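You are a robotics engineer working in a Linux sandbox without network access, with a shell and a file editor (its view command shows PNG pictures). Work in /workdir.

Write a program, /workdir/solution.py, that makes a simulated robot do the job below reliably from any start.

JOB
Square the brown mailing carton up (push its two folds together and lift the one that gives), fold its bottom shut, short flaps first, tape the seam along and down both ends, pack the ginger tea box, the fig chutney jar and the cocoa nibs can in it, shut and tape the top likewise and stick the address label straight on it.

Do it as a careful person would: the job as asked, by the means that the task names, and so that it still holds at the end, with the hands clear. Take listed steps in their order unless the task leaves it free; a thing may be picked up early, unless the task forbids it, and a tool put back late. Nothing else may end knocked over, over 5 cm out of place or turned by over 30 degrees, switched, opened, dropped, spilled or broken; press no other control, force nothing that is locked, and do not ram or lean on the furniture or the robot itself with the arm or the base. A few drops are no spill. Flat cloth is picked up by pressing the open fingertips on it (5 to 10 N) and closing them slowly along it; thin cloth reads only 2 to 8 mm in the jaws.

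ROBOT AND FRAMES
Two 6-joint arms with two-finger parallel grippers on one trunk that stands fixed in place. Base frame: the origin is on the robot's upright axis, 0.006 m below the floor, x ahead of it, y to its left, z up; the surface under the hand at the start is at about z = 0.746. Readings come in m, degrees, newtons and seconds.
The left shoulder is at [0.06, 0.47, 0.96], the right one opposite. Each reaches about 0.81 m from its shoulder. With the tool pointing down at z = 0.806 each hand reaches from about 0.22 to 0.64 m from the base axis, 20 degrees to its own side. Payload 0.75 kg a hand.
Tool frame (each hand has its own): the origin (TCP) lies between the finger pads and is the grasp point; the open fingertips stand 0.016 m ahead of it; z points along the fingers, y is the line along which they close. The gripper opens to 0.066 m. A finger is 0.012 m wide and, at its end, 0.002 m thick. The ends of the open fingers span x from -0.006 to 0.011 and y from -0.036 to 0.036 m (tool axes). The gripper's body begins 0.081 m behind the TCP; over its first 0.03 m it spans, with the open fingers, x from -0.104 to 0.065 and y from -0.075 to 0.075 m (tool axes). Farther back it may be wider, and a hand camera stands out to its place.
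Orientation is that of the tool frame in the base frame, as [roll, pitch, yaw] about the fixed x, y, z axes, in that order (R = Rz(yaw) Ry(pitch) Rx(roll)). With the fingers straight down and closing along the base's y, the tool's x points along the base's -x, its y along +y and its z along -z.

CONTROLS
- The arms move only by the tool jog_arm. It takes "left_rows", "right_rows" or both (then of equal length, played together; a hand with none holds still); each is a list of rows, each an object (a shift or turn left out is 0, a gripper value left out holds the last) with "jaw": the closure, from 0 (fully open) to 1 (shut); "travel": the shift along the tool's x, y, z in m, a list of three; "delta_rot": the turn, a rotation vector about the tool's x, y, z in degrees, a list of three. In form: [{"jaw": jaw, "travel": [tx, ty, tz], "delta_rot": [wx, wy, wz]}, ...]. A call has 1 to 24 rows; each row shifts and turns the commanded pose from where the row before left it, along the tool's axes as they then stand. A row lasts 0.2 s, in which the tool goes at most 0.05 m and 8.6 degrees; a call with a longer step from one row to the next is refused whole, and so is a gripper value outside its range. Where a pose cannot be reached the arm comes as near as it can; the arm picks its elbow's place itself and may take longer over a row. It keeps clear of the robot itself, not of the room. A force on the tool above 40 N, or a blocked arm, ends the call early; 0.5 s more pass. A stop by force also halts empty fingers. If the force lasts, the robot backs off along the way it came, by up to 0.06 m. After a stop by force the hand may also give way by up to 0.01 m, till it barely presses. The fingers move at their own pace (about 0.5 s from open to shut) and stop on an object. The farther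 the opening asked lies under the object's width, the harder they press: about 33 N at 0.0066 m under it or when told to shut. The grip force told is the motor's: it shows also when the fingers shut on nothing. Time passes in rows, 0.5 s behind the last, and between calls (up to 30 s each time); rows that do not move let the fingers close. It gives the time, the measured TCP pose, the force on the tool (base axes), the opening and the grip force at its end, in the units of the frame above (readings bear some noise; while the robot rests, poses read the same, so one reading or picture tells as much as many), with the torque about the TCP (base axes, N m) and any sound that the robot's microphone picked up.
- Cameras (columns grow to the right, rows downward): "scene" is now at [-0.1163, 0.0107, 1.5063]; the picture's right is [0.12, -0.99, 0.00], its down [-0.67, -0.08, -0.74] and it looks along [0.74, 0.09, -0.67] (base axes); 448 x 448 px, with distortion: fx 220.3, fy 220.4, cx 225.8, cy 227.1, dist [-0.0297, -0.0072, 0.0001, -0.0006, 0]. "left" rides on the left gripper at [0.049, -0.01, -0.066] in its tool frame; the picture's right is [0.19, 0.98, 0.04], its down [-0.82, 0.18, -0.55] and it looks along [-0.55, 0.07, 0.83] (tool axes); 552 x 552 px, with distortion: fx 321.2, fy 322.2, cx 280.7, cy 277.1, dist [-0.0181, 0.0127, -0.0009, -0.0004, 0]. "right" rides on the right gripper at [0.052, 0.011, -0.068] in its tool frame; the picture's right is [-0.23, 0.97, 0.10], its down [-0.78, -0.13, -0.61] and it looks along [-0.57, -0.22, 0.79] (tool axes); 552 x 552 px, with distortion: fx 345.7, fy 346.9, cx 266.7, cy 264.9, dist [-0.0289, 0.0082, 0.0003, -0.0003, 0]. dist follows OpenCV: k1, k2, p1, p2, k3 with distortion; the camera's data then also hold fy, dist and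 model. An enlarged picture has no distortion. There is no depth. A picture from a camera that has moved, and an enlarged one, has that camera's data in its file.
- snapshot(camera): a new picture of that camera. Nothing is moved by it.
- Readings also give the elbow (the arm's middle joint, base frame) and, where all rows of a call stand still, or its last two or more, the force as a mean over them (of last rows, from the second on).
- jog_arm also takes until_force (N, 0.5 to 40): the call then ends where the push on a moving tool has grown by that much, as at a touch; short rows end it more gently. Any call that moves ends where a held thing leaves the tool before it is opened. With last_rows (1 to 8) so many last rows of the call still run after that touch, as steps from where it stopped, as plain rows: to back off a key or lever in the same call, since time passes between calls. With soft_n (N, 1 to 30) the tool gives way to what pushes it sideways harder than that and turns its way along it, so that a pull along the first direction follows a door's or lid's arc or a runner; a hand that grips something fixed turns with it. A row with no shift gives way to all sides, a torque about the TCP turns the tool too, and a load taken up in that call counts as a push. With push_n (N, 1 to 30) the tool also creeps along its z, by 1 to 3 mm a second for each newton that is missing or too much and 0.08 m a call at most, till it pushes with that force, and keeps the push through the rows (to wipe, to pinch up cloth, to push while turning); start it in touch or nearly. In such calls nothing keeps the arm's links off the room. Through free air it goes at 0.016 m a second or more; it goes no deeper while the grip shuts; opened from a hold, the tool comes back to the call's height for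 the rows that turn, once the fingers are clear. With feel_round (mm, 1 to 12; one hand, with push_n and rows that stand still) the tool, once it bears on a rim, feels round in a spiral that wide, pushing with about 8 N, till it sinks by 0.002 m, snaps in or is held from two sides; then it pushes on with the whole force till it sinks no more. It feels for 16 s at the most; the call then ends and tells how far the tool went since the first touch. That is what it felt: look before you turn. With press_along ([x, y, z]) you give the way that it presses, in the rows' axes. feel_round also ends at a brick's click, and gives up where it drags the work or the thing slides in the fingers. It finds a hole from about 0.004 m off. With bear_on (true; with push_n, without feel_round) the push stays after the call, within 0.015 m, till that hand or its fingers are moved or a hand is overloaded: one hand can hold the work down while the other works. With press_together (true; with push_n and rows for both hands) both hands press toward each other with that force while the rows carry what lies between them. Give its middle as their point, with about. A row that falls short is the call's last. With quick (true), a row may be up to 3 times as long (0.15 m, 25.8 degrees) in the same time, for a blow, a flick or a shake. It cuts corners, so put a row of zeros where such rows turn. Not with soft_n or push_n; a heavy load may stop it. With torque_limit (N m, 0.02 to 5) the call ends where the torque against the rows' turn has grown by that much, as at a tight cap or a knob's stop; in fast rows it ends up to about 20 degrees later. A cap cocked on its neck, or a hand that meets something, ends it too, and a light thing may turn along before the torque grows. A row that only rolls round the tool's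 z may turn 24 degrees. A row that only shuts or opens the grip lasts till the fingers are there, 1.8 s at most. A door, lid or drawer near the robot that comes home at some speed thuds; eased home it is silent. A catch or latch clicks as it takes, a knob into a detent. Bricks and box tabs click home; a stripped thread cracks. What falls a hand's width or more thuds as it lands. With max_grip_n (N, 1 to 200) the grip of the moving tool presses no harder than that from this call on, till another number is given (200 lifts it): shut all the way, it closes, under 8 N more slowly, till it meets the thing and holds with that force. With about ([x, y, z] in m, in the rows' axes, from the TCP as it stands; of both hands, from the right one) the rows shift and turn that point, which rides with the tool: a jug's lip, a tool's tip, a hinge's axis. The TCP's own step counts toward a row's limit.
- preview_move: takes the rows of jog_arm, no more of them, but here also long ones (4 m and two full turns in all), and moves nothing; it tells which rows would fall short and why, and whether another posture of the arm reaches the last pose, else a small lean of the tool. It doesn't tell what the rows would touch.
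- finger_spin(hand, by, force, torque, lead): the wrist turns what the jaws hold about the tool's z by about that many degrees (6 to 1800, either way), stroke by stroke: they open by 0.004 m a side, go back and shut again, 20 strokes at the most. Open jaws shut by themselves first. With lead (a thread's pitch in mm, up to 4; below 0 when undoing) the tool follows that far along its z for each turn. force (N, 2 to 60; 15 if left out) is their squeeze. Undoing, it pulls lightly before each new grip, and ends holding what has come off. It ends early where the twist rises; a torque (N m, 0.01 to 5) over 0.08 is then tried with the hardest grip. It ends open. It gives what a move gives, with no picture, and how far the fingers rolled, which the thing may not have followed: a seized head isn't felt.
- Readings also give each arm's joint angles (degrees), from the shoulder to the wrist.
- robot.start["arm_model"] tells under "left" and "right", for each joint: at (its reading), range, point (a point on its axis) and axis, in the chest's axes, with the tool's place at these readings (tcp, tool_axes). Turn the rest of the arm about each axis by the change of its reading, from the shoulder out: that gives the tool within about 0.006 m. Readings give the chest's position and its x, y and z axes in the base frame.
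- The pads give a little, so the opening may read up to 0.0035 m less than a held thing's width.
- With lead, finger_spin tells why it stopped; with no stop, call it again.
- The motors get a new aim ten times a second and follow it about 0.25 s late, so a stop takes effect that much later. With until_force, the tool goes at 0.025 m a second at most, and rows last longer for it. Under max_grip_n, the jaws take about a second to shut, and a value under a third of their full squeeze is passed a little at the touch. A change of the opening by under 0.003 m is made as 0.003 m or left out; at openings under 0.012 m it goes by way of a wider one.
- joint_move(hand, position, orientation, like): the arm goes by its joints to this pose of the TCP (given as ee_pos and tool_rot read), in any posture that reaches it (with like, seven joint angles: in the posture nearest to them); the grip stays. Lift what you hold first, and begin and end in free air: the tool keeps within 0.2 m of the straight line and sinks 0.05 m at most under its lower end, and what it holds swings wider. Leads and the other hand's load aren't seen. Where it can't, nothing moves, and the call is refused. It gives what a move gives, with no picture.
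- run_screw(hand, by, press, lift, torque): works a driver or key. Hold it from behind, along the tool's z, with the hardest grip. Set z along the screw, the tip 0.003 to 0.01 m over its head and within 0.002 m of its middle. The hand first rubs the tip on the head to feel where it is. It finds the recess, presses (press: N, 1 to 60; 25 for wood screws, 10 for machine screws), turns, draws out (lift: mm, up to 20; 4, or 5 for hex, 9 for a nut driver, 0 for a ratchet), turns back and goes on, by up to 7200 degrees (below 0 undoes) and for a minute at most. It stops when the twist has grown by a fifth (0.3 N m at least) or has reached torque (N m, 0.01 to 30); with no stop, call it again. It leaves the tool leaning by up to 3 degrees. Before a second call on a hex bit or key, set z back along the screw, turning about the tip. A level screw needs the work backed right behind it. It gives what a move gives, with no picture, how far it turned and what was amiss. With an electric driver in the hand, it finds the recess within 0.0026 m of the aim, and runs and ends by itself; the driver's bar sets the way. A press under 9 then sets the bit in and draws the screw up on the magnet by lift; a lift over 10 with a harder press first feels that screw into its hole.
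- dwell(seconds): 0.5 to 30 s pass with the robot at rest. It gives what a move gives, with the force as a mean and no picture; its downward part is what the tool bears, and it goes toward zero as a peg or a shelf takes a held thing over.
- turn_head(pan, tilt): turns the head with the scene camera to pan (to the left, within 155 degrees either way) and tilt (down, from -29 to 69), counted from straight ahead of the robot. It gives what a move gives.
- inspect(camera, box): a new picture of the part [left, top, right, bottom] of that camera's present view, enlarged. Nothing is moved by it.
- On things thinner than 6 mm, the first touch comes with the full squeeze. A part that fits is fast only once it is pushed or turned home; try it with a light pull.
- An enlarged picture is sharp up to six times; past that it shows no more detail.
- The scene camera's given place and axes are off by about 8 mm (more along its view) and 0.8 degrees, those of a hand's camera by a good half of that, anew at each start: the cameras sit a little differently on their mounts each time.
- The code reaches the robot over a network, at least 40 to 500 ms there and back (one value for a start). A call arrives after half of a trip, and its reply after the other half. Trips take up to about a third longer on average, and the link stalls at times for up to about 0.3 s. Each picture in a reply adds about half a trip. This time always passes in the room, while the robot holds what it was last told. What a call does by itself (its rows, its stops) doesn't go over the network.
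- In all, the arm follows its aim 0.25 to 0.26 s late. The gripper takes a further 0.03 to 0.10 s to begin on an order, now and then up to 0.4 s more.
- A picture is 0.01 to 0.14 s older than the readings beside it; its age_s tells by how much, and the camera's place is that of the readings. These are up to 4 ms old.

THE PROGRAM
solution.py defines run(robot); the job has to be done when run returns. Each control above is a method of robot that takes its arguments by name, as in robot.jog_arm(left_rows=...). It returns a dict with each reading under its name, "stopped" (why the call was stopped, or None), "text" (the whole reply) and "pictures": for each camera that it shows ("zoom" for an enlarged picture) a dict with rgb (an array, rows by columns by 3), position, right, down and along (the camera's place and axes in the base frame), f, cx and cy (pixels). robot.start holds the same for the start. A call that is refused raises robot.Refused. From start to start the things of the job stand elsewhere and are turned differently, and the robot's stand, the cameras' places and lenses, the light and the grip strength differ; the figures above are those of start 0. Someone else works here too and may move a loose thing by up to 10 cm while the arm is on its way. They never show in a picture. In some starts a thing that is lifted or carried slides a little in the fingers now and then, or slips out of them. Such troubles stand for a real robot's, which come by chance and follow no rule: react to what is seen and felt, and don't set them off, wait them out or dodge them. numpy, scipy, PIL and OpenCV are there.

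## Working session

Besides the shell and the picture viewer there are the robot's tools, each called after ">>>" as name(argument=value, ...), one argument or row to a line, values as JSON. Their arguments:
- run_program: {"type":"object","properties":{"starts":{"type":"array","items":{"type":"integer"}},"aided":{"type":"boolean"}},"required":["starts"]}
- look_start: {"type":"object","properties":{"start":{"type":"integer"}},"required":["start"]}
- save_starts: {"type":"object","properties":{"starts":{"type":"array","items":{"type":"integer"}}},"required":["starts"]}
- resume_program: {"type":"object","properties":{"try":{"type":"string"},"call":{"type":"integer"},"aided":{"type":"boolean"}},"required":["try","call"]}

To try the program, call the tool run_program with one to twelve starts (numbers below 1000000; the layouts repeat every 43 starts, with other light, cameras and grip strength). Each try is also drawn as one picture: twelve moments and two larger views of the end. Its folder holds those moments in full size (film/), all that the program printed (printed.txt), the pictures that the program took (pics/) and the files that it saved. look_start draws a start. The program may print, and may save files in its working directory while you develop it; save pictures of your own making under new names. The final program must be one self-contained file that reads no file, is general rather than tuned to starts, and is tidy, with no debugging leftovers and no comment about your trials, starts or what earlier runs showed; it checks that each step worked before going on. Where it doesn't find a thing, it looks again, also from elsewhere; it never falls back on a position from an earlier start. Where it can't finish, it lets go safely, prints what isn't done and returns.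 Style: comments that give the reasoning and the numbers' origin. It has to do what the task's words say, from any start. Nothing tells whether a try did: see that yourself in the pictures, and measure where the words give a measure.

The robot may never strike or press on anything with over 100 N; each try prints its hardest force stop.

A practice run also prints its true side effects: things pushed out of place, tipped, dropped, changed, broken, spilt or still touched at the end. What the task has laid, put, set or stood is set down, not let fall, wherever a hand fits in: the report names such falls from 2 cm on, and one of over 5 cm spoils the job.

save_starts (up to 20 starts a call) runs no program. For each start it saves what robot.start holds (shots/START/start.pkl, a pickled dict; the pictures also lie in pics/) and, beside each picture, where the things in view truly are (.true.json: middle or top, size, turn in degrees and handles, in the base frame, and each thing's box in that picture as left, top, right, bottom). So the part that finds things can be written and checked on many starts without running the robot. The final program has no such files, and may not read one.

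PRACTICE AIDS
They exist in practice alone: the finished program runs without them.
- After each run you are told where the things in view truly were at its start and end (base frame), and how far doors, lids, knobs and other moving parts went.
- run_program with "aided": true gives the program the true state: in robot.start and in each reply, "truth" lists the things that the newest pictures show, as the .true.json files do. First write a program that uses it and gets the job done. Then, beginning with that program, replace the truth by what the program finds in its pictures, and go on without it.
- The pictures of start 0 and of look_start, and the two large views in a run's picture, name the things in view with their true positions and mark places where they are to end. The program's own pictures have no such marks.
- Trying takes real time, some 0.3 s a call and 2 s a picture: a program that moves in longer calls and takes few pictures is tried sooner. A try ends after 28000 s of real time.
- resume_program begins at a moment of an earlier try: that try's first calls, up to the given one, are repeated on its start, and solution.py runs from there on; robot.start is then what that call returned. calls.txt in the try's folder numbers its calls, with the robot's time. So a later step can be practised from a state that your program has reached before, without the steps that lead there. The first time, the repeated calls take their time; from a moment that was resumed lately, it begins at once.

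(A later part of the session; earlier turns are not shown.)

```bash
cd /workdir && cat src/7_ways.py src/8_plan.py
```

```text
# ------------------------------------------------------------ the hands' poses for each step
# In the carton's frame unless said otherwise. A pair of poses or ways is [left, right].

OUTSIDE = END + CARD


def touching(point, R, part=TIP, push=ZERO):
    """The hand's pose with `part` of it at `point`."""
    return Pose(point - R @ part, R, np.asarray(push, float))


def above(pose, height):
    return pose.shifted(Z * height)


def raising(angle, force=0, gap=0):
    """Both hands at the carton's two folds, with its short walls raised to `angle`.

    The left fold has the long wall under it: there steep fingers are a stop, borne down on the
    table so that they cannot ride over it, and later lean back from the wall that comes up. The
    right fold, with the short wall under it, is the one that gives; it is pushed along that wall.
    """
    along, force = vec(cos(angle), 0, sin(angle)), force * ramp(angle, (10, 30, 102, 120), (1, .4, .35, 0))
    tilt = ramp(angle, (45, 85), (25, 53))
    # Past 125 degrees the right hand only sinks, and the carton slides under it.
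    fold = vec(END + WIDTH * max(0, cos(125) - cos(angle)), 0, CARD) + (WIDTH + gap) * along
    return [touching((-END - gap, 0, .012 * sin(tilt)), tool(0, tilt), TOE, force * max(.3, cos(angle)) * (X - Z) - 2 * Z),
            touching(fold, tool(180, ramp(angle, (15, 50, 70), (46, 30, 20))), TOE,
                     -force * along - Z * (2 + force / 3) * (angle <= FLAT))]


def opening():
    """The main poses of each hand in squaring up; the left one's last two take it away."""
    left, right = zip(raising(FLAT, gap=.01), *map(raising, (10, 45, 70, 102.5)))
    return [[above(left[0], .08), *left, left[-1].shifted((-.03, 0, .02)), left[-1].shifted((-.06, 0, .12))],
            [above(right[0], .08), *right, raising(134)[1]]]


def rolling(start, end, angle):
    """Each hand's ways to carry the carton between them, as in a lathe, and roll it by `angle`
    about the x axis of the frames `start` and `end`. The shut right fingertips are only a pivot;
    the open left ones turn it. Fingertips slide on the walls when over 15 degrees off square."""
    def way(side, R, turning):
        def hand(axis, share, gap=0, load=0):
            return axis @ touching(side * (OUTSIDE + gap) * X, turn('x', turning * (share - .5)) @ R, TOE,
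                                   (0 if gap else -side * CLASP, 0, load))

        return [hand(above(start, .09), 0, .03), hand(start, 0, .02), hand(start, 0),
                *[hand(axis, share, load=1.5) for axis, share in zip(high[0].toward(high[1], shares), shares)],
                hand(end, 1), hand(end, 1, .02), hand(above(end, .09), 1, .03)]

    # The flaps' corners swing 0.147 m out from the carton's middle.
    high = [Pose((*axis.p[:2], max(start.p[2], end.p[2]) + .055), axis.R) for axis in (start, end)]
    shares = np.linspace(0, 1, 7)
    return [[way(-1, turn('x', middle) @ tool(0, 80), angle) for middle in (0, -25, 25, -45, 45)],
            [way(1, turn('x', middle) @ tool(180, 78), 0) for middle in (0, -30, 30)]]


# The push between the hands, and where the axis of each roll passes through the carton before and
# after it: from lying onto its top flaps, from there onto its side again, and on onto its bottom.
CLASP = 8
HIGH_AXIS, FAR_AXIS = Pose((0, 0, SIDE + .028)), Pose((0, .026, TUBE))
STAND_UP, LAY_DOWN = (HIGH_AXIS, FAR_AXIS, -90), (FAR_AXIS, HIGH_AXIS, 90)
SET_UPRIGHT = Pose((0, .018, SIDE + .002)), Pose((0, 0, WALL / 2 + .021)), 90
ON_ITS_SIDE = Pose((0, -.025, 0))

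# While folding, the left hand leans in from the left with its jaws one above the other, and the
# right one comes from above with its jaws along x; the bulky sides point away from the robot.
FOLDER, WEDGE = tool(0, 48, -90), tool(90, 0)


def on_flap(crease, inward, angle, radii, off):
    """A point `off` outside a flap that is folded by `angle`, and the flap's outward normal."""
    normal = Z * sin(angle) - inward * cos(angle)
    return crease + (Z * cos(angle) + inward * sin(angle)) * ramp(angle, (0, 45, 90), radii) + normal * off, normal


def short_flap(rim, side, angle, gap=0):
    """One fingertip of the open left (-1) or right (1) hand on the short flap of its side."""
    y, radii, R = (.02, (.05, .046, .04), FOLDER) if side < 0 else (.038, (.06, .062, .066), WEDGE)
    point, normal = on_flap((side * END, y, rim), -side * X, angle, radii, CARD + gap)
    return touching(point, R, TIP - Y * WIDE / 2, -normal * (0 if gap else 1.8))


def wedging(rim, depth, push=ZERO):
    """The open right hand with one fingertip at the edge of each folded short flap."""
    return touching((0, .038, rim - depth), WEDGE, push=push)


def long_flap(rim, side, angle, gap=0, force=3):
    """Shut fingertips on a long flap: the left ones on the near flap (-1), the right on the far."""
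    R = FOLDER if side < 0 else turn('y', 25) @ WEDGE
    point, normal = on_flap((-.05 if side < 0 else 0, side * SIDE, rim + CARD), -side * Y, angle,
                            (.057, .055, .048), CARD + gap + ramp(angle, (0, 25), (.006, 0)))
    corner = min(normal @ R @ vec(x, y, 0) for x in (-.006, .006) for y in (-.002, .002))
    return touching(point - normal * corner, R, push=-normal * (0 if gap else force))


def sweeping(flap, rim, side, start=0, count=19):
    """From above, down behind a flap that stands at the angle `start`, and over with it."""
    behind = flap(rim, side, start, .014)
    return [above(behind, .04), behind, *[flap(rim, side, angle) for angle in np.linspace(start, 90, count)]]


def holding(point, start, force, angles):
    """Ways for the left hand to come down on a point of the carton's top."""
    return [[touching(point + start, tool(*hand), HEEL), touching(point, tool(*hand), HEEL, -Z * force)]
            for hand in angles]


def straddling(rim):
    """An open fingertip on each long flap, leaning away from the tape gun."""
    return holding(vec(-.06, 0, rim + 2 * CARD), Z * .09, 12, ((0, 60), (-15, 60), (0, 48), (-25, 55), (15, 60)))


def cornering(rim):
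    """Shut fingertips on the far left corner, beside the tape gun's path."""
    return holding(vec(-.09, .062, rim + 2 * CARD), (-.015, 0, .04), 10, ((-34, 70, -50), (-28, 70, -48)))


def gun_grasp(lean):
    """The hand on the gun's handle, in the gun's frame, leaning back from the roll of tape."""
    return Pose(HANDLE, tool(0, lean))


# The lifted gun sags in the fingers till its handle meets the hand, at this lean.
SAG = 33.5
GUN_BALLS = np.array([(x, HANDLE[1], -.004, .022) for x in (-.14, -.11, -.08)] + [
    (*ROLL + .025 * heading(angle), .034) for angle in range(0, 360, 60)] + [(.11, -.03, 0, .03), (*ROLLER, .028)])


def carried(balls, grasp):
    return np.column_stack([grasp.inverse() @ balls[:, :3], balls[:, 3]])


def taping(rim, grasp):
    """The gun's three runs: up the right end and onto the top; along the seam and down the left
    end; and the cut. Each entry gives the roller's x and height over the top, the handle's slope
    (90 is upright, less leans ahead) and the push along x and z."""
    wall, top = OUTSIDE + ROLLER_RADIUS, ROLLER_RADIUS
    runs = ([(wall + .04, .03, 74, 0, 0), (wall + .025, -.055, 80, 0, 0), (wall - .005, -.055, 80, -3, 0),
             (wall - .008, -.005, 80, -4, 2), (wall - .003, .003, 80, -1, 2), (OUTSIDE, top, 80, 0, -3),
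             (.035, top, 80, 0, -4)],
            [(-.08, top, 75, 0, -4), (-OUTSIDE, top, 55, 0, -4), (-wall + .003, .008, 45, 0, -4),
             (-wall, 0, 40, 3, -3), (-wall, -.055, 40, 3, -3)],
            [(-wall - .004, -.058, 58, 3, -3), (-wall - .04, -.055, 58, 0, 0), (-wall - .04, .05, 70, 0, 0)])
    return [[touching((x, 0, rim + 2 * CARD + z), turn('y', slope) @ turn('x', 90) @ grasp.R,
                      grasp.inverse() @ ROLLER, (along, 0, up)) for x, z, slope, along, up in run] for run in runs]


# How far the fingertips reach over the label's edge.
LABEL_GRIP = .014


def peeling(edge, spin):
    """In the feeder's frame: to the label's free edge, and away with it."""
    return [touching((0, edge + y, FEEDER_TOP + z), tool(90, 70, spin))
            for y, z in ((-.015, .05), (-.012, .002), (LABEL_GRIP, 0), (-.01, .015), (-.045, .065))]


def labelling(spin):
    top = UPRIGHT + 2 * CARD
    return [touching((x, -.03, top + z), tool(0, tilt, spin))
            for x, z, tilt in ((-.03, .09, 75), (-.043, .004, 68), (-.09, .02, 68))]


# Where each article stands in the carton (x, y, yaw), the hand's tilt and how far off the middle
# it grips. The hand is as wide as the carton, so it enters slantwise; this keeps it about 7 mm
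# from the flaps and the goods. The lowest article is where the right flap dips in.
PACKING = {'ginger tea box': (.026, .021, 86, 25, .012), 'cocoa nibs can': (-.04, .022, 125, 18, 0),
           'fig chutney jar': (-.029, -.041, -104, 22, 0)}


def goods_grasps(thing, tilts, along=0):
    """In the article's frame: the jaws across its width, 12 mm under its top."""
    return [Pose(Z * (thing.seen.height - .012) + heading(yaw) * along, tool(yaw, tilt))
            for tilt in tilts for yaw in range(0, 360, 180 if thing.turned else 30)]


def packing_grasps(thing):
    *_, tilt, along = PACKING[thing.name]
    return goods_grasps(thing, [tilt], along)


def descents(place, grasps):
    return [place @ [above(grasp, .1), grasp] for grasp in grasps]


def packing(name, grasp):
    """Past the flaps' edges in the middle of the opening, and then aside and down to its place."""
    x, y, yaw, *_ = PACKING[name]
    return [standing((x * share, y * share, z), yaw) @ grasp
            for share, z in ((.3, .205), (.3, .16), (1, .115), (1, 2 * CARD))]
# -------------------------------------------------------------------- choosing where to work

def points_in(blocks):
    return np.vstack([pose @ lattice(*[np.linspace(-h, h, 2 + int(h / .017)) for h in half])
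                      for pose, half in blocks])


def gap_to(blocks, balls):
    return (distance_to(blocks, balls[:, :3]) - balls[:, 3]).min(initial=1)


def in_way(thing, balls):
    return gap_to(thing.blocks(), balls) < .008


def apart(a, b):
    """How far two places are from each other; a turn counts like the way of the carton's end."""
    return norm(a.p - b.p) + END * np.radians(abs(wrapped(a.yaw - b.yaw)))


def best_spot(scene, spots, cost, foot, shapes, needs, enough):
    """The spot for the carton with the most room and reach to spare, less its cost.

    Given in the spot's frame, the points `foot` have to be on the table and the blocks `shapes`
    have to be free; each of `needs` is an arm, the ways of which it has to manage one, its jaws'
    width and its load. Loose things in the way only count against a spot, as they can be moved.
    Gives the pose, its margin, and the balls that carton and arms take up near the table.
    """
    loose = {scene.gun: .014, **{good: .0015 for good in scene.goods}}
    fixed, body = scene.blocks(scene.carton, *loose), points_in(shapes)
    best = SimpleNamespace(score=-1, margin=-1)
    for spot in sorted(spots, key=cost):
        least, points = max(best.score + cost(spot), -.002), spot @ body
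        if least >= enough:
            break
        margin = min(enough, scene.on_table(spot @ foot) + .01, distance_to(fixed, points).min() + .01,
                     distance_to(BODY, points[body[:, 2] > .02]).min(initial=1))
        balls = [np.column_stack([points, np.zeros(len(points))])]
        for arm, ways, width, load in needs:
            if margin > least:
                choice = arm.choose(spot @ ways, BODY + fixed, enough=enough, width=width, load=load)
                margin = min(margin, choice.margin)
                middles, radii = arm.balls(choice.path, width, load)
                balls += [np.column_stack([posture, radii]) for posture in middles]
        if margin > least:
            balls = np.vstack(balls)
            balls = balls[balls[:, 2] - balls[:, 3] < scene.table + .11]
            score = margin - cost(spot) - sum(bother for thing, bother in loose.items() if in_way(thing, balls))
            if score > best.score:
                best = SimpleNamespace(pose=spot, score=score, margin=margin, balls=balls)
    if best.margin < -.002:
        raise Trouble('there is no spot with room enough to work on the carton')
    return best


def rolling_needs(arms, start, roll, end):
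    return [*zip(arms, rolling(start @ roll[0], end @ roll[1], roll[2]), (WIDE, 0), (NOTHING, NOTHING))]


def working_spot(scene):
    """Where the standing carton is folded, taped, turned over, packed and labelled. The tape gun
    leaves the least choice: it needs the seam some 0.17 m to the left of the right shoulder."""
    left, right = arms = scene.rig.arms
    grasp, needs = gun_grasp(SAG), []
    for rim in (BOTTOM_UP, UPRIGHT):
        needs += [(right, [sum(taping(rim, grasp), [])], .022, carried(GUN_BALLS, grasp)),
                  (left, cornering(rim), 0, NOTHING), (left, straddling(rim), WIDE, NOTHING)]
        needs += [(arm, [sweeping(short_flap, rim, side, count=3) + sweeping(long_flap, rim, side, count=3)],
                   WIDE, NOTHING) for arm, side in zip(arms, (-1, 1))]
    needs += rolling_needs(arms, Pose(), LAY_DOWN, ON_ITS_SIDE) + rolling_needs(arms, ON_ITS_SIDE, SET_UPRIGHT, Pose())
    needs += [(right, [packing(good.name, packing_grasps(good)[0])], WIDE, NOTHING) for good in scene.goods]
    spots = [standing((x, y, scene.table), yaw) for x, y, yaw in
             lattice(np.arange(.32, .47, .015), np.arange(-.32, -.1, .015), range(-96, -60, 4))]
    return best_spot(scene, spots, lambda spot: 0, lattice((-END, END), (-SIDE, SIDE), (0,)),
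                     [block(Pose(), (-END, -SIDE - .02, 0), (END, TUBE - .015, .18))], needs, AMPLE)


def dragging():
    """For each hand, ways to press on the flat carton near its fold."""
    return [[[above(pose, .09), pose] for pose in (touching((x, 0, z), tool(yaw, tilt), HEEL, -6 * Z)
                                                   for yaw, tilt in angles)]
            for x, z, angles in ((.03 - END, .008, ((0, 20), (20, 35))), (.17, .012, ((90, 0), (180, 0), (0, 0))))]


def flat_spot(scene, turns, shapes, needs):
    """The best spot among those to which the flat carton can slide straight, with one of `turns`."""
    here, flat = scene.carton.pose, flat_room(None)
    fixed, body = scene.feeder.blocks() + scene.leaflet.blocks(), points_in(flat)

    def swept(spot):
        return np.vstack([pose @ body for pose in here.toward(spot, (0, .33, .66, 1))])

    def cost(spot):
        return 0 if spot is here else .005 + .03 * apart(spot, here)

    least = min(.006, distance_to(fixed, here @ body).min() - .001)
    spots = [standing(here.p + (x, y, 0), here.yaw + yaw)
             for x, y, yaw in lattice(np.arange(-.12, .1, .015), np.arange(-.09, .22, .015), turns)]
    spots = [here] + [spot for spot in spots if distance_to(fixed, swept(spot)).min() > least]
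    best = best_spot(scene, spots, cost, lattice((-END, END + .05), (-WALL / 2, WALL / 2), (0,)), flat + shapes, needs, .013)
    best.balls = np.vstack([best.balls, np.pad(swept(best.pose), ((0, 0), (0, 1)))])
    return best


def opening_spot(scene):
    """Where the flat carton can be squared up, and then be taken between the hands."""
    arms = scene.rig.arms
    needs = [(arm, [way], WIDE, NOTHING) for arm, way in zip(arms, opening())]
    needs += [(arm, [way[:4] for way in ways], *bulk)
              for arm, ways, *bulk in rolling_needs(arms, Pose(X * .015), STAND_UP, Pose())]
    return flat_spot(scene, np.arange(-104, -75, 7) - scene.carton.pose.yaw,
                     [block(Pose(), (-END - .06, -TUBE, .05), (END + WIDTH, TUBE, WIDTH))], needs)


def places_for(scene, good, keep_clear, carton):
    """Free places for an article, outside the balls `keep_clear`. Those come first from which the
    right hand can pack it while the carton takes up the blocks `carton`."""
    right, others = scene.rig.right, scene.blocks(good)
    radius = norm(good.blocks()[0][1][:2]) if good.turned else good.seen.width / 2
    ranked = []
    for point in lattice(np.arange(.24, .66, .02), np.arange(-.6, .4, .02), (scene.table,)):
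        column = point + np.outer((0, .03, .06), Z)
        place = standing(point, atan2(*(point - right.shoulder.p)[1::-1]))
        if (scene.on_table([point]) > .03 and distance_to(BODY + others, column).min() > radius + .02
                and gap_to(good.blocks(place), keep_clear) > .02):
            far = norm(point - right.shoulder.p)
            margin = -1 if far > .72 else right.choose(descents(place, packing_grasps(good)), width=WIDE, load=NOTHING,
                                                       blocks=BODY + carton + scene.blocks(good, scene.carton)).margin
            ranked.append((.001 * far - np.clip(margin, .003, .015), place))
    ranked.sort(key=lambda entry: entry[0])
    return [place @ standing(ZERO, yaw) for _, place in ranked for yaw in range(0, 360, 180 if good.turned else 60)]
```

```bash
cd /workdir && cat src/9_job.py; cat dev/go.py dev/dev.py; cat tools/x.sh tools/mk.sh
```

```text
# ----------------------------------------------------------------------------------- the job

class Job:
    """The steps, each with its check."""

    def __init__(self, robot):
        self.rig = Rig(robot)
        self.scene = Scene(self.rig)
        self.left, self.right = self.rig.arms
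        self.work = self.gun_home = self.grasp = self.lean = None

    def enter(self, arm, ways, width=None, touched=()):
        """Chooses one of the ways, which may touch the things `touched`, and goes to its start."""
        choice = arm.choose(ways, BODY + self.scene.blocks(*touched), width=width)
        if choice.margin < -.004:
            raise Trouble(f'the {arm.side} hand has no room or no reach for its way')
        self.scene.travel(arm, choice.path[0], width)
        return choice.way

    def enter_carton(self, arm, ways, width=None):
        return self.enter(arm, self.scene.carton.pose @ ways, width, [self.scene.carton])

    def hover(self, arm, thing, grasps):
        """Goes over a thing and has another look, as someone may have moved it meanwhile.
        Gives the grasp that it has chosen."""
        for _ in range(4):
            planned = thing.pose
            way = self.enter(arm, descents(planned, grasps), WIDE, [thing])
            self.scene.find(thing, arm)
            if apart(planned, thing.pose) < .02:
                return planned.inverse() @ way[-1]
        raise Trouble(f'the {thing.name} does not stay in one place')

    def pick(self, arm, good, grasps):
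        grasp = self.hover(arm, good, grasps)
        hand = good.pose @ grasp
        self.rig.go(arm, above(hand, .04), hand, step=.012)
        self.rig.jaws(arm, 0, 12)
        if abs(arm.width - good.seen.width) > .009:
            raise Trouble(f'the jaws did not close on the {good.name}')
        half = good.blocks()[0][1]
        balls = np.array([(x, 0, z, half[1]) for x in (half[1] - half[0], half[0] - half[1]) for z in (.02, .04)])
        arm.hold(carried(balls, grasp), 1)
        self.rig.go(arm, above(hand, .1), step=.015)
        return grasp

    def release(self, arm, gap):
        self.rig.jaws(arm, arm.width + gap)
        arm.hold()

    def bring(self, good, places):
        """Sets an article down at the first of `places` that a hand can take it to."""
        blocks, plans = BODY + self.scene.blocks(good), []
        for arm in self.rig.arms:
            for tilt in (0, 18, 32):
                grasps = goods_grasps(good, [tilt])
                pick = arm.choose(descents(good.pose, grasps), blocks, width=WIDE)
                if pick.margin > 0:
                    ways = [descents(place, grasps[:1])[0] for place in places]
                    put = arm.choose(ways, blocks, enough=.008, width=WIDE)
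                    plans.append((min(pick.margin, put.margin, .008) - 1e-5 * ways.index(put.way), arm, grasps))
        if not plans:
            raise Trouble(f'no hand can take the {good.name}')
        _, arm, grasps = max(plans, key=lambda plan: plan[0])
        self.scene.park(self.rig.other(arm))
        grasp = self.pick(arm, good, grasps)
        put = arm.choose([descents(place, [grasp])[0] for place in places], blocks, enough=.008)
        self.scene.travel(arm, put.path[0], but=[good])
        hand = put.way[1]
        self.rig.go(arm, above(hand, .02), hand.shifted(ZERO, -2 * Z), step=.012)
        self.release(arm, .02)
        good.seen.pose = hand @ grasp.inverse()
        self.rig.go(arm, put.way[0])
        self.scene.find(good, arm)

    def clear(self, balls):
        """Moves the goods that are among the balls."""
        carton = [block(self.work.pose, (-END, -SIDE, 0), (END, SIDE, UPRIGHT + FLAP))]
        for good in sorted(self.scene.goods, key=lambda good: -good.pose.p[1]):
            if in_way(good, balls):
                self.bring(good, places_for(self.scene, good, balls, carton))

    def drag(self, goal, arms):
        here, ways = self.scene.carton.pose, {}
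        for arm, options in zip(self.rig.arms, dragging()):
            if arm in arms:
                ways[arm] = here.inverse() @ self.enter_carton(arm, options, 0)[1]
        self.rig.trace({arm: [here @ above(pose, .015), here @ pose] for arm, pose in ways.items()}, .012)
        pull = 3 * unit(goal.p - here.p) - 6 * Z
        self.rig.trace({arm: [(spot @ pose).shifted(ZERO, pull) for spot in here.toward(goal, (.1, .4, .7, 1))]
                        + [goal @ pose, goal @ above(pose, .09)] for arm, pose in ways.items()}, .012)

    def make_room(self):
        scene = self.scene
        self.work = working_spot(scene)
        for _ in range(4):
            spot = opening_spot(scene)
            self.clear(np.vstack([spot.balls, self.work.balls]))
            if spot.pose is scene.carton.pose:
                return
            self.drag(spot.pose, self.rig.arms)
            scene.carton.seen.pose = spot.pose
            scene.find(scene.carton)

    def lying(self, pose, near):
        return Thing('carton', lying_carton, lying_room, pose, 20, skew=(70, 105), near=(near, near))

    def standing(self, pose, rim, **folds):
        folds = folds or dict.fromkeys(('left', 'right', 'near', 'far'), (-15, 15))
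        return Thing('carton', standing_carton, standing_room, pose, 20, rim=(rim, rim), skew=(82, 98), **folds)

    def square_up(self):
        rig, scene = self.rig, self.scene
        ways = [self.enter_carton(arm, [way], WIDE) for arm, way in zip(rig.arms, opening())]
        frame = scene.carton.pose
        rig.both(frame @ [raising(FLAT, gap=.008)], step=.01)
        frame = frame @ Pose(X * .004)
        rig.both(frame @ [raising(FLAT, 3), raising(FLAT, 12)], step=.003)
        rig.both(frame @ [raising(angle, 12) for angle in (3, 4, 5, 6, 8, *np.linspace(10, 102.5, 38))])
        rig.go(self.left, *ways[0][-2:])
        rig.go(self.right, *[frame @ raising(angle, 12)[1] for angle in np.linspace(105, 134, 12)])
        rig.call('dwell', seconds=4)
        back = [frame @ raising(angle)[1].shifted(X * WIDTH * (cos(125) - cos(134))) for angle in range(125, 80, -5)]
        rig.go(self.right, *back, back[-1].shifted(frame.R @ (.05, 0, .06)))
        scene.carton = self.lying(frame @ Pose(X * .015), -TUBE)
        scene.find(scene.carton)

    def roll(self, roll, result):
        """Takes the carton between the hands, rolls it over and sets it down as the Thing `result`."""
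        rig, scene = self.rig, self.scene
        before, after, angle = roll
        seen = scene.carton.seen
        lean = X * cos(seen.skew) * (before.p[2] if scene.carton.model is lying_carton else before.p[1])
        ways = rolling(seen.pose @ before.shifted(lean), result.pose @ after, angle)
        pairs = [*zip(*[self.enter(*choice, [scene.carton]) for choice in zip(rig.arms, ways, (WIDE, 0))])]
        rig.both(pairs[1:2])
        rig.both(pairs[2:3], step=.005)
        rig.both(pairs[3:-3], step=.015)
        rig.both(pairs[-3:-1], step=.007)
        rig.both(pairs[-1:])
        scene.carton = result
        scene.find(result)

    def stand_up(self):
        self.roll(STAND_UP, self.standing(self.work.pose, BOTTOM_UP))

    def lay_down(self):
        self.roll(LAY_DOWN, self.lying(self.work.pose @ ON_ITS_SIDE, -WALL / 2))

    def set_upright(self):
        self.roll(SET_UPRIGHT, self.standing(self.work.pose, UPRIGHT))

    def fold(self):
        rig, scene, left, right = self.rig, self.scene, self.left, self.right
        seen = scene.carton.seen
        frame, rim = seen.pose, seen.rim
        shorts = [sweeping(short_flap, rim, -1, seen.left), sweeping(short_flap, rim, 1, seen.right)]
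        near, far = sweeping(long_flap, rim, -1, seen.near), sweeping(long_flap, rim, 1, seen.far)
        self.enter_carton(left, [shorts[0] + near], WIDE)
        self.enter_carton(right, [shorts[1] + far], WIDE)
        rig.both(zip(*frame @ shorts))
        rig.go(right, *frame @ [wedging(rim, -.001, (-2, 0, -1.5)), wedging(rim, .016, -2.5 * Z)], step=.004)
        off = short_flap(rim, -1, 60, .02)
        rig.go(left, *frame @ [short_flap(rim, -1, 80), off], step=.01)
        rig.go(left, *frame @ [off.shifted((-.04, 0, .06)), *near, long_flap(rim, -1, 90, force=12)], width=0)
        rig.jaws(right, .04)
        rig.go(right, frame @ wedging(rim, -.095))
        rig.go(right, *frame @ far, width=0)
        back = [[long_flap(rim, side, angle) for side in (-1, 1)] for angle in range(90, 29, -10)]
        rig.both(frame @ [*back, [above(back[-1][0], .05).shifted(-.08 * X), above(back[-1][1], .1).shifted(.1 * X)]])
        scene.carton = self.standing(frame, rim, near=(10, 90), far=(10, 90))
        scene.find(scene.carton)

    def gun_way(self, pose):
        """Up from the gun's place, turning about its nose while it sags."""
        nose = Pose((ROLLER[0], 0, -GUN_HALF))
        grasp = gun_grasp(self.lean)
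        way = [pose @ Pose(nose @ Pose(R=turn('y', angle)) @ nose.inverse() @ grasp.p, grasp.R)
               for angle in np.linspace(0, SAG - self.lean, 4)]
        return way + [above(way[-1], .06)]

    def take_gun(self):
        gun, right = self.scene.gun, self.right
        grasp = self.hover(right, gun, [gun_grasp(lean) for lean in (30, 15, 0)])
        self.gun_home = self.gun_home or gun.pose
        self.lean = atan2(grasp.R[0, 2], -grasp.R[2, 2])
        way = self.gun_way(gun.pose)
        self.rig.go(right, above(way[0], .04), way[0], step=.012)
        self.rig.jaws(right, 0)
        if not .017 < right.width < .027:
            raise Trouble('the jaws did not close on the tape gun')
        self.hold_gun(gun_grasp(SAG))
        self.rig.go(right, *way[1:], step=.012)

    def hold_gun(self, grasp):
        self.grasp = grasp
        self.right.hold(carried(GUN_BALLS, grasp), 3.4, grasp.inverse() @ ROLL, grasp.inverse() @ ROLLER)

    def start_tape(self):
        rig, scene, left, right = self.rig, self.scene, self.left, self.right
        frame, rim = scene.carton.pose, scene.carton.seen.rim
        rig.go(left, self.enter_carton(left, straddling(rim), WIDE)[1], step=.008)
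        self.enter(right, [frame @ sum(taping(rim, self.grasp), [])], touched=[scene.carton, scene.gun])
        runs = frame @ taping(rim, self.grasp)
        rig.go(right, *runs[0][:2], step=.012)
        rig.go(right, *runs[0][2:], step=.005)
        rig.go(left, above(left.aim, .04).shifted(frame.R @ (-.04, 0, 0)))
        rig.go(left, self.enter_carton(left, cornering(rim), 0)[1], step=.008)

    def end_tape(self):
        rig, scene, left, right = self.rig, self.scene, self.left, self.right
        frame, rim = scene.carton.pose, scene.carton.seen.rim
        runs = frame @ taping(rim, self.grasp)
        rig.go(right, *runs[1], step=.006)
        rig.go(right, *runs[2], step=.006)
        rig.go(right, right.aim.shifted(frame.R @ (.25, 0, 0)))
        rig.go(left, above(left.aim, .05))
        scene.carton = self.standing(frame, rim, near=(40, 92), far=(40, 92))

    def lay_gun(self):
        gun, right = self.scene.gun, self.right
        way = self.enter(right, [self.gun_way(self.gun_home)[::-1]], touched=[gun])
        self.rig.go(right, *way[1:-1], way[-1].shifted(ZERO, -4 * Z), step=.008)
        self.release(right, WIDE)
        gun.seen.pose = self.gun_home
        self.rig.go(right, above(way[-1], .1))
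        self.scene.find(gun, right)
        self.scene.find(self.scene.carton)

    def pack(self):
        rig, scene, right = self.rig, self.scene, self.right
        good = scene.goods[0]
        grasps = packing_grasps(good)
        if right.choose(descents(good.pose, grasps), BODY + scene.blocks(good), width=WIDE).margin < .002:
            self.bring(good, places_for(scene, good, NOTHING, scene.carton.blocks()))
        scene.park(self.left)
        grasp = self.pick(right, good, grasps)
        grasp = Pose(R=turn('z', -atan2(grasp.R[1, 2], grasp.R[0, 2]))) @ grasp
        way = self.enter(right, [scene.carton.pose @ packing(good.name, grasp)], touched=[good, scene.carton])
        rig.go(right, *way[1:-1], way[-1].shifted(ZERO, -2 * Z), step=.01)
        self.release(right, .008)
        rig.go(right, *way[-2::-1], step=.012)
        scene.goods.remove(good)
        scene.find(scene.carton)

STEPS = 'survey make_room square_up stand_up fold take_gun start_tape end_tape lay_gun lay_down set_upright pack pack pack fold take_gun start_tape end_tape lay_gun'.split()
FITS = []
def fp(p): return '(%.3f %.3f %.0f)' % (*p.p[:2], p.yaw)
def carton_truth(robot):
    T = robot.T; c = T['carton']; o = 'true tilt %s yaw %s ' % (c['tilt'], T['inside']['yaw'])
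    if 'back wall' in T: o += 'mid %s front %s ' % (np.round((vec(*c['centre']) + T['back wall']['centre']) / 2, 3), c['centre'])
    return o + ' '.join('%s=%.0f' % (''.join(w[0] for w in k.split()), t['now']) for k, t in sorted(T.items()) if 'now' in t and t['n'] >= robot.n - 1)
def instrument(robot):
    look, fit, enter = Scene.look, Outline.fit, Job.enter
    def f(s, views):
        r = fit(s, views)
        if s.half[0] < .2 and robot.n > 60 and not _G.get('DRY'):
            for i, v in enumerate(views): cv2.imwrite('fit%03d_%d.jpg' % (robot.n, i), drawn(s, v)[..., ::-1]); v.__dict__.pop('edges', 0); v.__dict__.pop('tints', 0)
            FITS.append((robot.n, s.model, s.frame, {k: (m - h, m + h) for k, m, h in zip(s.names, s.middle, s.half)}, views, dict(robot.T)))
        return r
    def l(s, thing, frame, *a, **k):
        r = look(s, thing, frame, *a, **k)
        o = '  %d look %s%s q%.2f %s moved %s %s' % (robot.n, thing.name, '(hand)' * bool(k.get('arm')), r.quality, fp(r.pose), np.round(1000 * (r.pose.p - frame.p)[:2]), ' '.join('%s=%.3g' % (n, getattr(r, n)) for n in thing.sizes))
        try:
            if thing.name == 'carton': o += '\n        ' + carton_truth(robot)
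            else: p, y, z = truth_of(robot.T, thing.name); o += ' err %s %.0f %s' % (np.round(1000 * (r.pose.p - p)[:2]), wrapped(r.pose.yaw - y, 180) * bool(thing.turned), z or '')
        except KeyError: pass
        print(o); return r
    def e(s, arm, ways, width=None, touched=()):
        c = arm.choose(ways, BODY + s.scene.blocks(*touched), width=width); print('  %d enter %s %.3f #%d %s' % (robot.n, arm.side, c.margin, ways.index(c.way), np.round(c.path[0]))); return enter(s, arm, ways, width, touched)
    Scene.look, Outline.fit, Job.enter = l, f, e
    if _G.get('DRY'): dry_patch(robot)
def dry_patch(robot):
    jaws, hover = Rig.jaws, Job.hover; S = {}
    Scene.find = lambda s, thing, arm=None: None
    def h(s, arm, thing, g): S[arm] = getattr(thing.seen, 'width', .022); return hover(s, arm, thing, g)
    def j(s, arm, w, *a): return jaws(s, arm, S.pop(arm, w), *a)
    Job.hover, Rig.jaws = h, j
def run(robot):
    import traceback, zlib
    robot = Spy(robot); first = 0
    if 'STATE' in _G: job, robot.n, robot.T, first = loads(zlib.decompress(base64.b64decode(STATE)), robot)
    else: job = Job(robot)
    if _G.get('DRY'):
        if not first:
            job.scene = loads(open('/tmp/scene%s.pkl' % robot._r.st, 'rb').read(), robot); job.rig = job.scene.rig; job.left, job.right = job.rig.arms; first = 1
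        for a in job.rig.arms: robot._r.q[a.side] = a.motors; robot._r.cmd[a.side] = a.as_told(a.motors); robot._r.w[a.side] = a.width
    instrument(robot); Job.survey = lambda s: s.scene.survey()
    try:
        for k, name in list(enumerate(STEPS))[first:LAST + 1]:
            print('== %d %s n=%d t=%.0f' % (k, name, robot.n, robot.t)); getattr(job, name)()
            open('ck%02d_%d.pkl' % (k + 1, robot.n), 'wb').write(dumps((job, robot.n, robot.T, k + 1)))
        if 'extra' in _G: extra(job, robot)
    except Trouble as e: print('TROUBLE', e, [(f.name, f.lineno) for f in traceback.extract_tb(e.__traceback__)][1:])
    except Exception: print(traceback.format_exc())
    open('fits.pkl', 'wb').write(dumps(FITS)); pickle.dump(LOG, open('log.pkl', 'wb'))
LAST = 99

# ======================================================================== development only
import pickle, time, io, base64, sys, types
np.set_printoptions(precision=4, suppress=True, linewidth=170)
_G = globals()
class _P(pickle.Pickler):
    def persistent_id(s, o):
        if isinstance(o, Spy): return ('robot',)
        if isinstance(o, (type, types.FunctionType)) and _G.get(o.__name__) is o and o.__module__ == Pose.__module__: return ('g', o.__name__)
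def dumps(o):
    f = io.BytesIO(); _P(f, 4).dump(o); return f.getvalue()
def loads(b, robot=None):
    class U(pickle.Unpickler):
        def persistent_load(s, i): return robot if i[0] == 'robot' else _G[i[1]]
    return U(io.BytesIO(b)).load()
class Spy:
    """counts calls, keeps the truth"""
    def __init__(s, robot, n=0):
        s._r, s.n, s.start, s.Refused, s.T, s.t, s.last = robot, n, robot.start, robot.Refused, {}, 0, robot.start
        s.see(robot.start)
    def see(s, r):
        s.t = r.get('t', s.t)
        if 'left_ee_pos' in r: s.last = r
        for t in r.get('truth') or []: s.T[t['name'].replace('brown mailing ', '').replace('carton ', '')] = dict(t, n=s.n)
        for l in r['text'].split('\n'):
            if 'reach' in l or l and not l.startswith(('left', 'right', 'chest', 'head', 't:', 'taken', 'stops so')) and 'times; it has' not in l: print('   TXT', s.n, l[:160])
        return r
    def __getattr__(s, k):
        if k.startswith('__'): raise AttributeError(k)
        def f(**kw):
            s.n += 1
            return s.see(getattr(s._r, k)(**kw))
        return f
LOG = []
_play = Rig.play
def _logged_play(s, paths, *a, **k):
    try: return _play(s, paths, *a, **k)
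    finally:
        for arm in paths: LOG.append((s.robot.n, arm.side, arm.motors, arm.read, arm.slide, arm.push, arm.q - arm.offset, arm.weight, s.robot.last.get(arm.side + '_force')))
Rig.play = _logged_play
def drawn(o, view):
    im = view.rgb.copy(); m = view.hidden > 0; im[m] = im[m] * .75 + np.uint8([0, 0, 50]); px = view.project(o.corners(o.best, view.camera.p)[1])[0]
    for _, closed, a, b in o.lines:
        p = px[a:b + 1]; d = np.diff(p, axis=0)
        if not closed or (p[:-1, 1] * d[:, 0] - p[:-1, 0] * d[:, 1]).sum() > 0: cv2.polylines(im, [np.int32(np.clip(p, -2000, 2000) * 16)], False, (0, 255, 0), 1, cv2.LINE_AA, 4)
    return im
def truth_of(T, name):
    """true (place, yaw, sizes) of a thing as the models count them"""
    if name == 'carton':
        y = T['inside']['yaw']; return T['back wall']['centre'] - heading(y) * .1503, y, None
    if name == 'tape gun': t = T['red tape gun']; return t['centre'], t['yaw'], None
    if name == 'label feeder': t = T['address label']; return t['centre'] + .026 * heading(t['yaw'] + 90), t['yaw'], None
    if name == 'leaflet': t = T['leaflet']; return t['centre'] - heading(t['yaw'] + 90) * .092, t['yaw'] + 90, None
    t = T[name]; return t['centre'], t['yaw'], t['size']
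#!/bin/bash
# x.sh checkpoint [LAST] < extra code: dev build with extra code, and a dry run
cd /workdir; (cat dev/go.py; echo "LAST = ${2:-99}"; cat) > /tmp/x.py; tools/mk.sh /tmp/x.py $1; OMP_NUM_THREADS=1 tools/dry.py 16 | tail -${3:-3}
#!/bin/bash
# mk.sh [dev script] [checkpoint]: builds solution.py; without arguments the final program
cd /workdir; python3 - "$@" <<'P'
import sys,glob,base64,zlib
s='\n\n'.join(open(f).read().strip('\n')+'\n' for f in sorted(glob.glob('src/*.py')))
if len(sys.argv)>1:
    s+=open('dev/dev.py').read()
    if len(sys.argv)>2: s+="\nSTATE=%r\n"%base64.b64encode(zlib.compress(open(sys.argv[2],'rb').read())).decode()
    s+=open(sys.argv[1]).read()
open('solution.py','w').write(s)
P
python3 -m py_compile solution.py
```

```bash
cd /workdir && cat src/4_things.py src/6_scene.py
```

```text
# -------------------------------------------------------------------------------- the things

# The carton. Its frame lies on the table under its middle, with x along the long walls, from
# the left hand to the right one, and y away from the robot. While it is flat or lies open on
# its side, that is the middle of the long wall that it rests on.
LENGTH, WIDTH, WALL, FLAP, CARD = .2208, .1503, .101, .075, .0035
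END, SIDE, TUBE = LENGTH / 2, WIDTH / 2, WALL / 2 + FLAP
FLAT = 2        # the angle at which its short walls lie while it is flat
# Its rim, the height of the upper short flaps' creases, when it stands on its open top flaps
# and when it stands on its shut bottom. The long flaps' creases lie one thickness higher.
BOTTOM_UP, UPRIGHT = TUBE + WALL / 2 - CARD, WALL
# The tape gun, lying on its side: x from the handle to the nose, z up from the tape's middle.
GUN_HALF = .029
ROLL, ROLL_RADIUS = vec(.04, .0095, 0), .053
ROLLER, ROLLER_RADIUS = vec(.1415, -.0505, 0), .012
HANDLE = vec(-.042, -.017, -.006)       # where it is gripped, close behind the roll
# The label lies on the feeder's top and juts out at its -y side.
FEEDER_TOP, LABEL_WIDTH, LABEL_LENGTH, LABEL_EDGE = .075, .076, .114, -.083


def face(*corners, colour=None):
    return colour, [*corners, corners[0]]


def line(*corners):
    return None, corners


def rectangle(x0, x1, y0, y1, z):
    return [(x0, y0, z), (x1, y0, z), (x1, y1, z), (x0, y1, z)]


def circle(x, y, z, radius, angles=range(0, 360, 20)):
    return [(x + radius * cos(angle), y + radius * sin(angle), z) for angle in angles]


def walls(x0, x1, y0, y1, z0, z1):
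    low, high = rectangle(x0, x1, y0, y1, z0), rectangle(x0, x1, y0, y1, z1)
    return [face(low[k - 1], low[k], high[k], high[k - 1]) for k in range(4)]


def cuboid(x0, x1, y0, y1, z0, z1, colour=None):
    return [face(*rectangle(x0, x1, y0, y1, z1), colour=colour), *walls(x0, x1, y0, y1, z0, z1)]


def flat_carton():
    """The upper layer: a short wall and a long one, with slots between their flaps."""
    crease, short = WIDTH - END, TUBE - CARD
    return [line(*[(x, y * side, z) for x, y, z in corners]) for side in (1, -1) for corners in (
        [(-END, 0, .007), (-END, WALL / 2, .007), (CARD - END, WALL / 2, .008), (CARD - END, short, .008),
         (crease - CARD, short, .013), (crease - CARD, WALL / 2, .013)],
        [(crease + CARD, WALL / 2, .013), (crease + CARD, TUBE, .013), (END + WIDTH - CARD, TUBE, .013),
         (END + WIDTH - CARD, WALL / 2, .013), (END + WIDTH, WALL / 2, .013), (END + WIDTH, 0, .013)])]


def lying_carton(skew, near):
    """On a long wall, with the short walls raised to the angle `skew`; its near end is at y = near."""
    shift, top = WIDTH * cos(skew), WIDTH * sin(skew) + CARD
    left, right = shift - END, shift + END
    return [line((left, near, top), (-END, near, 0), (END, near, 0), (right, near, top)),
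            face(*rectangle(left, right, near, TUBE, top)),
            face((-END, near, 0), (left, near, top), (left, TUBE, top), (-END, TUBE, 0))]


def standing_carton(rim, skew=90, **folds):
    """`folds` tells by how much each of the upper flaps in view is folded in."""
    def flap(angle, out, half, height, yaw):
        tip = out - FLAP * sin(angle), height + FLAP * cos(angle)
        return line(*[(x * cos(yaw) - y * sin(yaw), x * sin(yaw) + y * cos(yaw), z) for y, x, z in (
            (-half, out, height), (-half, *tip), (half, *tip), (half, out, height))])

    short, long = (END, SIDE - CARD, rim), (SIDE, END - CARD, rim + CARD)
    creases = {'left': (*short, 180), 'right': (*short, 0), 'near': (*long, -90), 'far': (*long, 90)}
    lines = [line((-END, SIDE, rim), (-END, SIDE, 0), (-END, -SIDE, 0), (END, -SIDE, 0), (END, -SIDE, rim)),
             line((-END, -SIDE, 0), (-END, -SIDE, rim)),
             *[flap(angle, *creases[name]) for name, angle in folds.items()]]
    return [line(*[(x + y * cos(skew), y, z) for x, y, z in corners]) for _, corners in lines]


def tape_gun():
    return [face(*circle(*ROLL[:2], .025, ROLL_RADIUS)),
            face(*circle(*ROLL[:2], .025, .037), colour='red'),
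            # The small roller tells most about the turn when the handle is hidden: it counts twice.
            *[face(*circle(*ROLLER[:2], GUN_HALF, ROLLER_RADIUS), colour='dark')] * 2,
            *cuboid(-.1535, -.022, -.028, -.006, -.02, .012)]


def feeder(edge=LABEL_EDGE):
    return [*cuboid(-.059, .059, -.05, .0565, 0, FEEDER_TOP, 'dark'),
            *[face(*rectangle(-LABEL_WIDTH / 2, LABEL_WIDTH / 2, edge, edge + LABEL_LENGTH, FEEDER_TOP),
                   colour='pale')] * 2]


def leaflet():
    return [face((0, .212, 0), (0, -.212, 0), (.151, -.212, .263), (.151, .212, .263), colour='pale')]


def tea_box(length, width, height):
    return cuboid(-length / 2, length / 2, -width / 2, width / 2, 0, height, 'red')


def round_body(radius, height):
    """The sides and the rounded foot of an upright cylinder, seen from its -x side."""
    return line((0, radius, height), *circle(0, 0, .0045, radius, range(90, 271, 20)), (0, -radius, height))


def jar(width, height):
    return [face(*circle(0, 0, height, .42 * width), colour='yellow'), round_body(width / 2, .65 * height)]


def can(width, height):
    return [face(*circle(0, 0, height, width / 2), colour='pale'), round_body(width / 2, height)]


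class Thing:
    """Something on the table: its model, the room that it takes (a function of what was seen),
    how far it may be turned (None if it is round), the ranges of its sizes, and how it was last
    seen or is expected."""

    def __init__(self, name, model, room, pose, turned, **sizes):
        self.name, self.model, self.room, self.turned, self.sizes = name, model, room, turned, sizes
        self.seen = SimpleNamespace(pose=pose, **{size: np.mean(span) for size, span in sizes.items()})

    @property
    def pose(self):
        return self.seen.pose

    def blocks(self, pose=None):
        return [((pose or self.pose) @ middle, half) for middle, half in self.room(self.seen)]


def flat_room(_):
    return [block(Pose(), (-END, -TUBE, 0), (END + WIDTH, TUBE, .013))]


def lying_room(seen):
    shift = WIDTH * cos(seen.skew)
    return [block(Pose(), (min(shift, 0) - END, seen.near, 0), (max(shift, 0) + END, TUBE, WIDTH + CARD))]


def standing_room(seen):
    top = seen.rim + 2 * CARD + FLAP * cos(min(seen.near, seen.far))
    return [block(Pose(), (-END, -SIDE, 0), (END, SIDE, top))]


def gun_room(_):
    return [block(Pose(), (-.154, -.03, -.029), (-.01, .03, .013)),
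            block(Pose(), (-.014, -.045, -.029), (.094, .063, .029)),
            block(Pose(), (.09, -.063, -.029), (.154, 0, .029))]


def feeder_room(_):
    return [block(Pose(), (-.06, -.052, 0), (.06, .058, FEEDER_TOP)),
            block(Pose(), (-.04, LABEL_EDGE, .07), (.04, 0, FEEDER_TOP))]


def leaflet_room(_):
    return [block(Pose(R=turn('y', 30)), (0, -.212, 0), (.15, .212, .305))]


def goods_room(seen):
    length = getattr(seen, 'length', seen.width)
    return [block(Pose(), (-length / 2, -seen.width / 2, 0), (length / 2, seen.width / 2, seen.height))]
# ---------------------------------------------------------------------------- finding things

# Postures in which each hand's camera looks at the middle of the table from 0.2 to 0.3 m, with
# all joints as different as can be, so that their errors can be told apart.
LOOKOUTS = {
    'left': [(-57, 7, 101, 32, 52, 117), (-70, 1, 145, 93, 48, -5), (-61, 8, 112, -37, 36, -45),
             (-35, -20, 144, -68, 30, -71), (-56, 6, 123, -148, -24, -148),
             (2, 6, 137, 120, -72, -153), (-34, 7, 104, 143, -52, 63)],
    'right': [(-22, 7, 134, 59, 81, 11), (-1, 2, 116, 11, 58, -134), (-31, -12, 143, -122, -35, -96),
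              (40, 8, 98, -154, -64, -80), (55, -3, 145, -117, 34, -4),
              (40, -20, 143, -18, 53, 81), (49, 7, 107, 148, -80, 137)]}
# High up and to the side, where an arm hides nothing from the scene camera.
PARKS = {'left': (.3, .47, 1.06), 'right': (.25, -.65, 1.08)}
# An outline that is really there lies on edges for at least this share of its length.
SURE = .66


class Scene:
    """What is where on the table, as the cameras show it."""

    def __init__(self, rig):
        self.rig = rig
        self.table, self.seat, self.top = .742, Pose(), None     # until they are calibrated
        self.whole = None
        self.carton = self.gun = self.feeder = self.leaflet = None
        self.goods = []
        # Until the things are found, keep above anything as tall as the goods, and out of the
        # far middle of the table, where a leaflet stands up.
        self.unknown = [block(Pose(), (.1, -1.2, .5), (1.3, .8, .83)),
                        block(Pose(), (.55, -.7, .7), (1, .12, 1.02))]

    def blocks(self, *but):
        things = [self.carton, self.gun, self.feeder, self.leaflet, *self.goods]
        return self.unknown or [part for thing in things if thing not in but for part in thing.blocks()]

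    def travel(self, arm, posture, width=None, but=()):
        top = block(Pose(), (0, -1.5, 0), (1.5, 1.5, self.table))
        self.rig.travel(arm, posture, [top, *BODY, *self.blocks(*but)], width)

    def park(self, arm):
        self.travel(arm, arm.solve([Pose(PARKS[arm.side], tool(0, 0))], 1)[0][0])

    def zoom(self, points):
        """The part of the scene camera's view that holds the points, enlarged six times at most."""
        pixels = self.whole.project(np.reshape(points, (-1, 3)))
        size = len(self.whole.rgb)
        half = np.clip(np.ptp(pixels, axis=0).max() / 2 + 7, size / 12, size / 2)
        middle = np.clip((pixels.min(0) + pixels.max(0)) / 2, half, size - half)
        box = np.rint([*middle - half, *middle + half]).astype(int).tolist()
        view = View(self.rig.call('inspect', camera='scene', box=box)['pictures']['zoom'])
        view.camera = view.camera @ self.seat
        for arm in self.rig.arms:
            middles, radii = arm.balls(arm.read + arm.offset, load=NOTHING)
            view.hide(BODY, middles[0], radii)
        return view

    def hand_view(self, arm):
        view = View(self.rig.call('inspect', camera=arm.side, box=[16, 16, 536, 536])['pictures']['zoom'])
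        view.camera = arm.camera(view.camera, arm.read)
        middles, radii = arm.balls(arm.read + arm.offset, load=NOTHING)
        view.hide((), middles[0], radii)
        return view

    def thirds(self):
        """The table within the arms' reach, in three overlapping parts: frame and picture of each."""
        frames = [Pose((.44, y, self.table)) for y in (.12, -.22, -.58)]
        return [(frame, self.zoom(frame @ lattice((-.24, .26), (-.23, .23), (0,)))) for frame in frames]

    def tour(self):
        """A shot from each lookout."""
        shots = []
        for arm in self.rig.arms:
            for posture in LOOKOUTS[arm.side]:
                self.travel(arm, vec(*posture))
                shots.append((self.hand_view(arm), arm, arm.read))
            self.park(arm)
        return shots

    def outline(self, thing, frame, reach, turned):
        yaw = {'yaw': turned} if thing.turned else {}
        return Outline(thing.model, frame, x=reach, y=reach, **yaw, **thing.sizes)

    def look(self, thing, frame, reach=.02, turned=8, arm=None):
        """How a thing is seen near `frame`, by the scene camera or by that of an arm."""
        outline = self.outline(thing, frame, reach, turned)
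        return outline.fit([self.hand_view(arm) if arm else self.zoom(outline.extent)])

    def search(self, thing, parts):
        """Looks closely at the likeliest place in each part of the table, till the thing is there."""
        guesses = [self.outline(thing, Pose((*frame.p[:2], thing.pose.p[2]), thing.pose.R), .26,
                                thing.turned).fit([view]) for frame, view in parts]
        for guess in sorted(guesses, key=lambda guess: -guess.quality)[:3]:
            seen = self.look(thing, guess.pose)
            if seen.quality > SURE:
                thing.seen = seen
                return True
        return False

    def find(self, thing, arm=None):
        """Looks for a thing where it should be, and failing that, round about."""
        seen = self.look(thing, thing.pose, arm=arm)
        if seen.quality < SURE:
            seen = self.look(thing, self.look(thing, thing.pose, .13, 40).pose)
        if seen.quality < SURE:
            raise Trouble(f'the {thing.name} is not to be seen as it should be')
        thing.seen = seen

    def on_table(self, points):
        """How far the outermost point lies within the part of the table that is known."""
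        return min(cv2.pointPolygonTest(self.top, point[:2].tolist(), True) for point in points)

    def survey(self):
        """Calibrates cameras and arms, and finds the things."""
        for arm in self.rig.arms:
            self.rig.anchor(arm)
            self.park(arm)
        self.rig.call('turn_head', pan=-15, tilt=52)
        self.whole = View(self.rig.call('snapshot', camera='scene')['pictures']['scene'])
        parts = self.thirds()
        self.carton = Thing('carton', flat_carton, flat_room, standing(Z * self.table, -90), 50)
        self.search(self.carton, parts)
        x, y, _ = (self.carton.pose.inverse() @ np.dstack([GROUND, 0 * GROUND[..., 0]])).transpose(2, 0, 1)
        relief = ramp(x, (-END, WIDTH - END, WIDTH + END), (.0075, .0128, .0128), 0, 0) * (abs(y) < TUBE)
        shots = [(view, None, None) for _, view in parts] + self.tour()
        self.table, self.seat, self.top = calibrate(shots, self.rig.arms, self.table, relief, self.rig.dice)

        facing = standing(Z * self.table, -90)
        self.carton.seen.pose = facing
        self.gun = Thing('tape gun', tape_gun, gun_room, facing.shifted(Z * GUN_HALF), 180)
        self.feeder = Thing('label feeder', feeder, feeder_room, facing, 80)
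        self.leaflet = Thing('leaflet', leaflet, leaflet_room, Pose(facing.p), 30)
        self.goods = [
            Thing('ginger tea box', tea_box, goods_room, facing, 90,
                  length=(.075, .098), width=(.038, .052), height=(.052, .07)),
            Thing('cocoa nibs can', can, goods_room, facing, None, width=(.046, .062), height=(.062, .084)),
            Thing('fig chutney jar', jar, goods_room, facing, None, width=(.05, .054), height=(.064, .068))]
        parts = self.thirds()
        for thing in (self.carton, self.gun, self.feeder, self.leaflet, *self.goods):
            if not self.search(thing, parts):
                raise Trouble(f'the {thing.name} is nowhere to be seen')
        self.unknown = []
```

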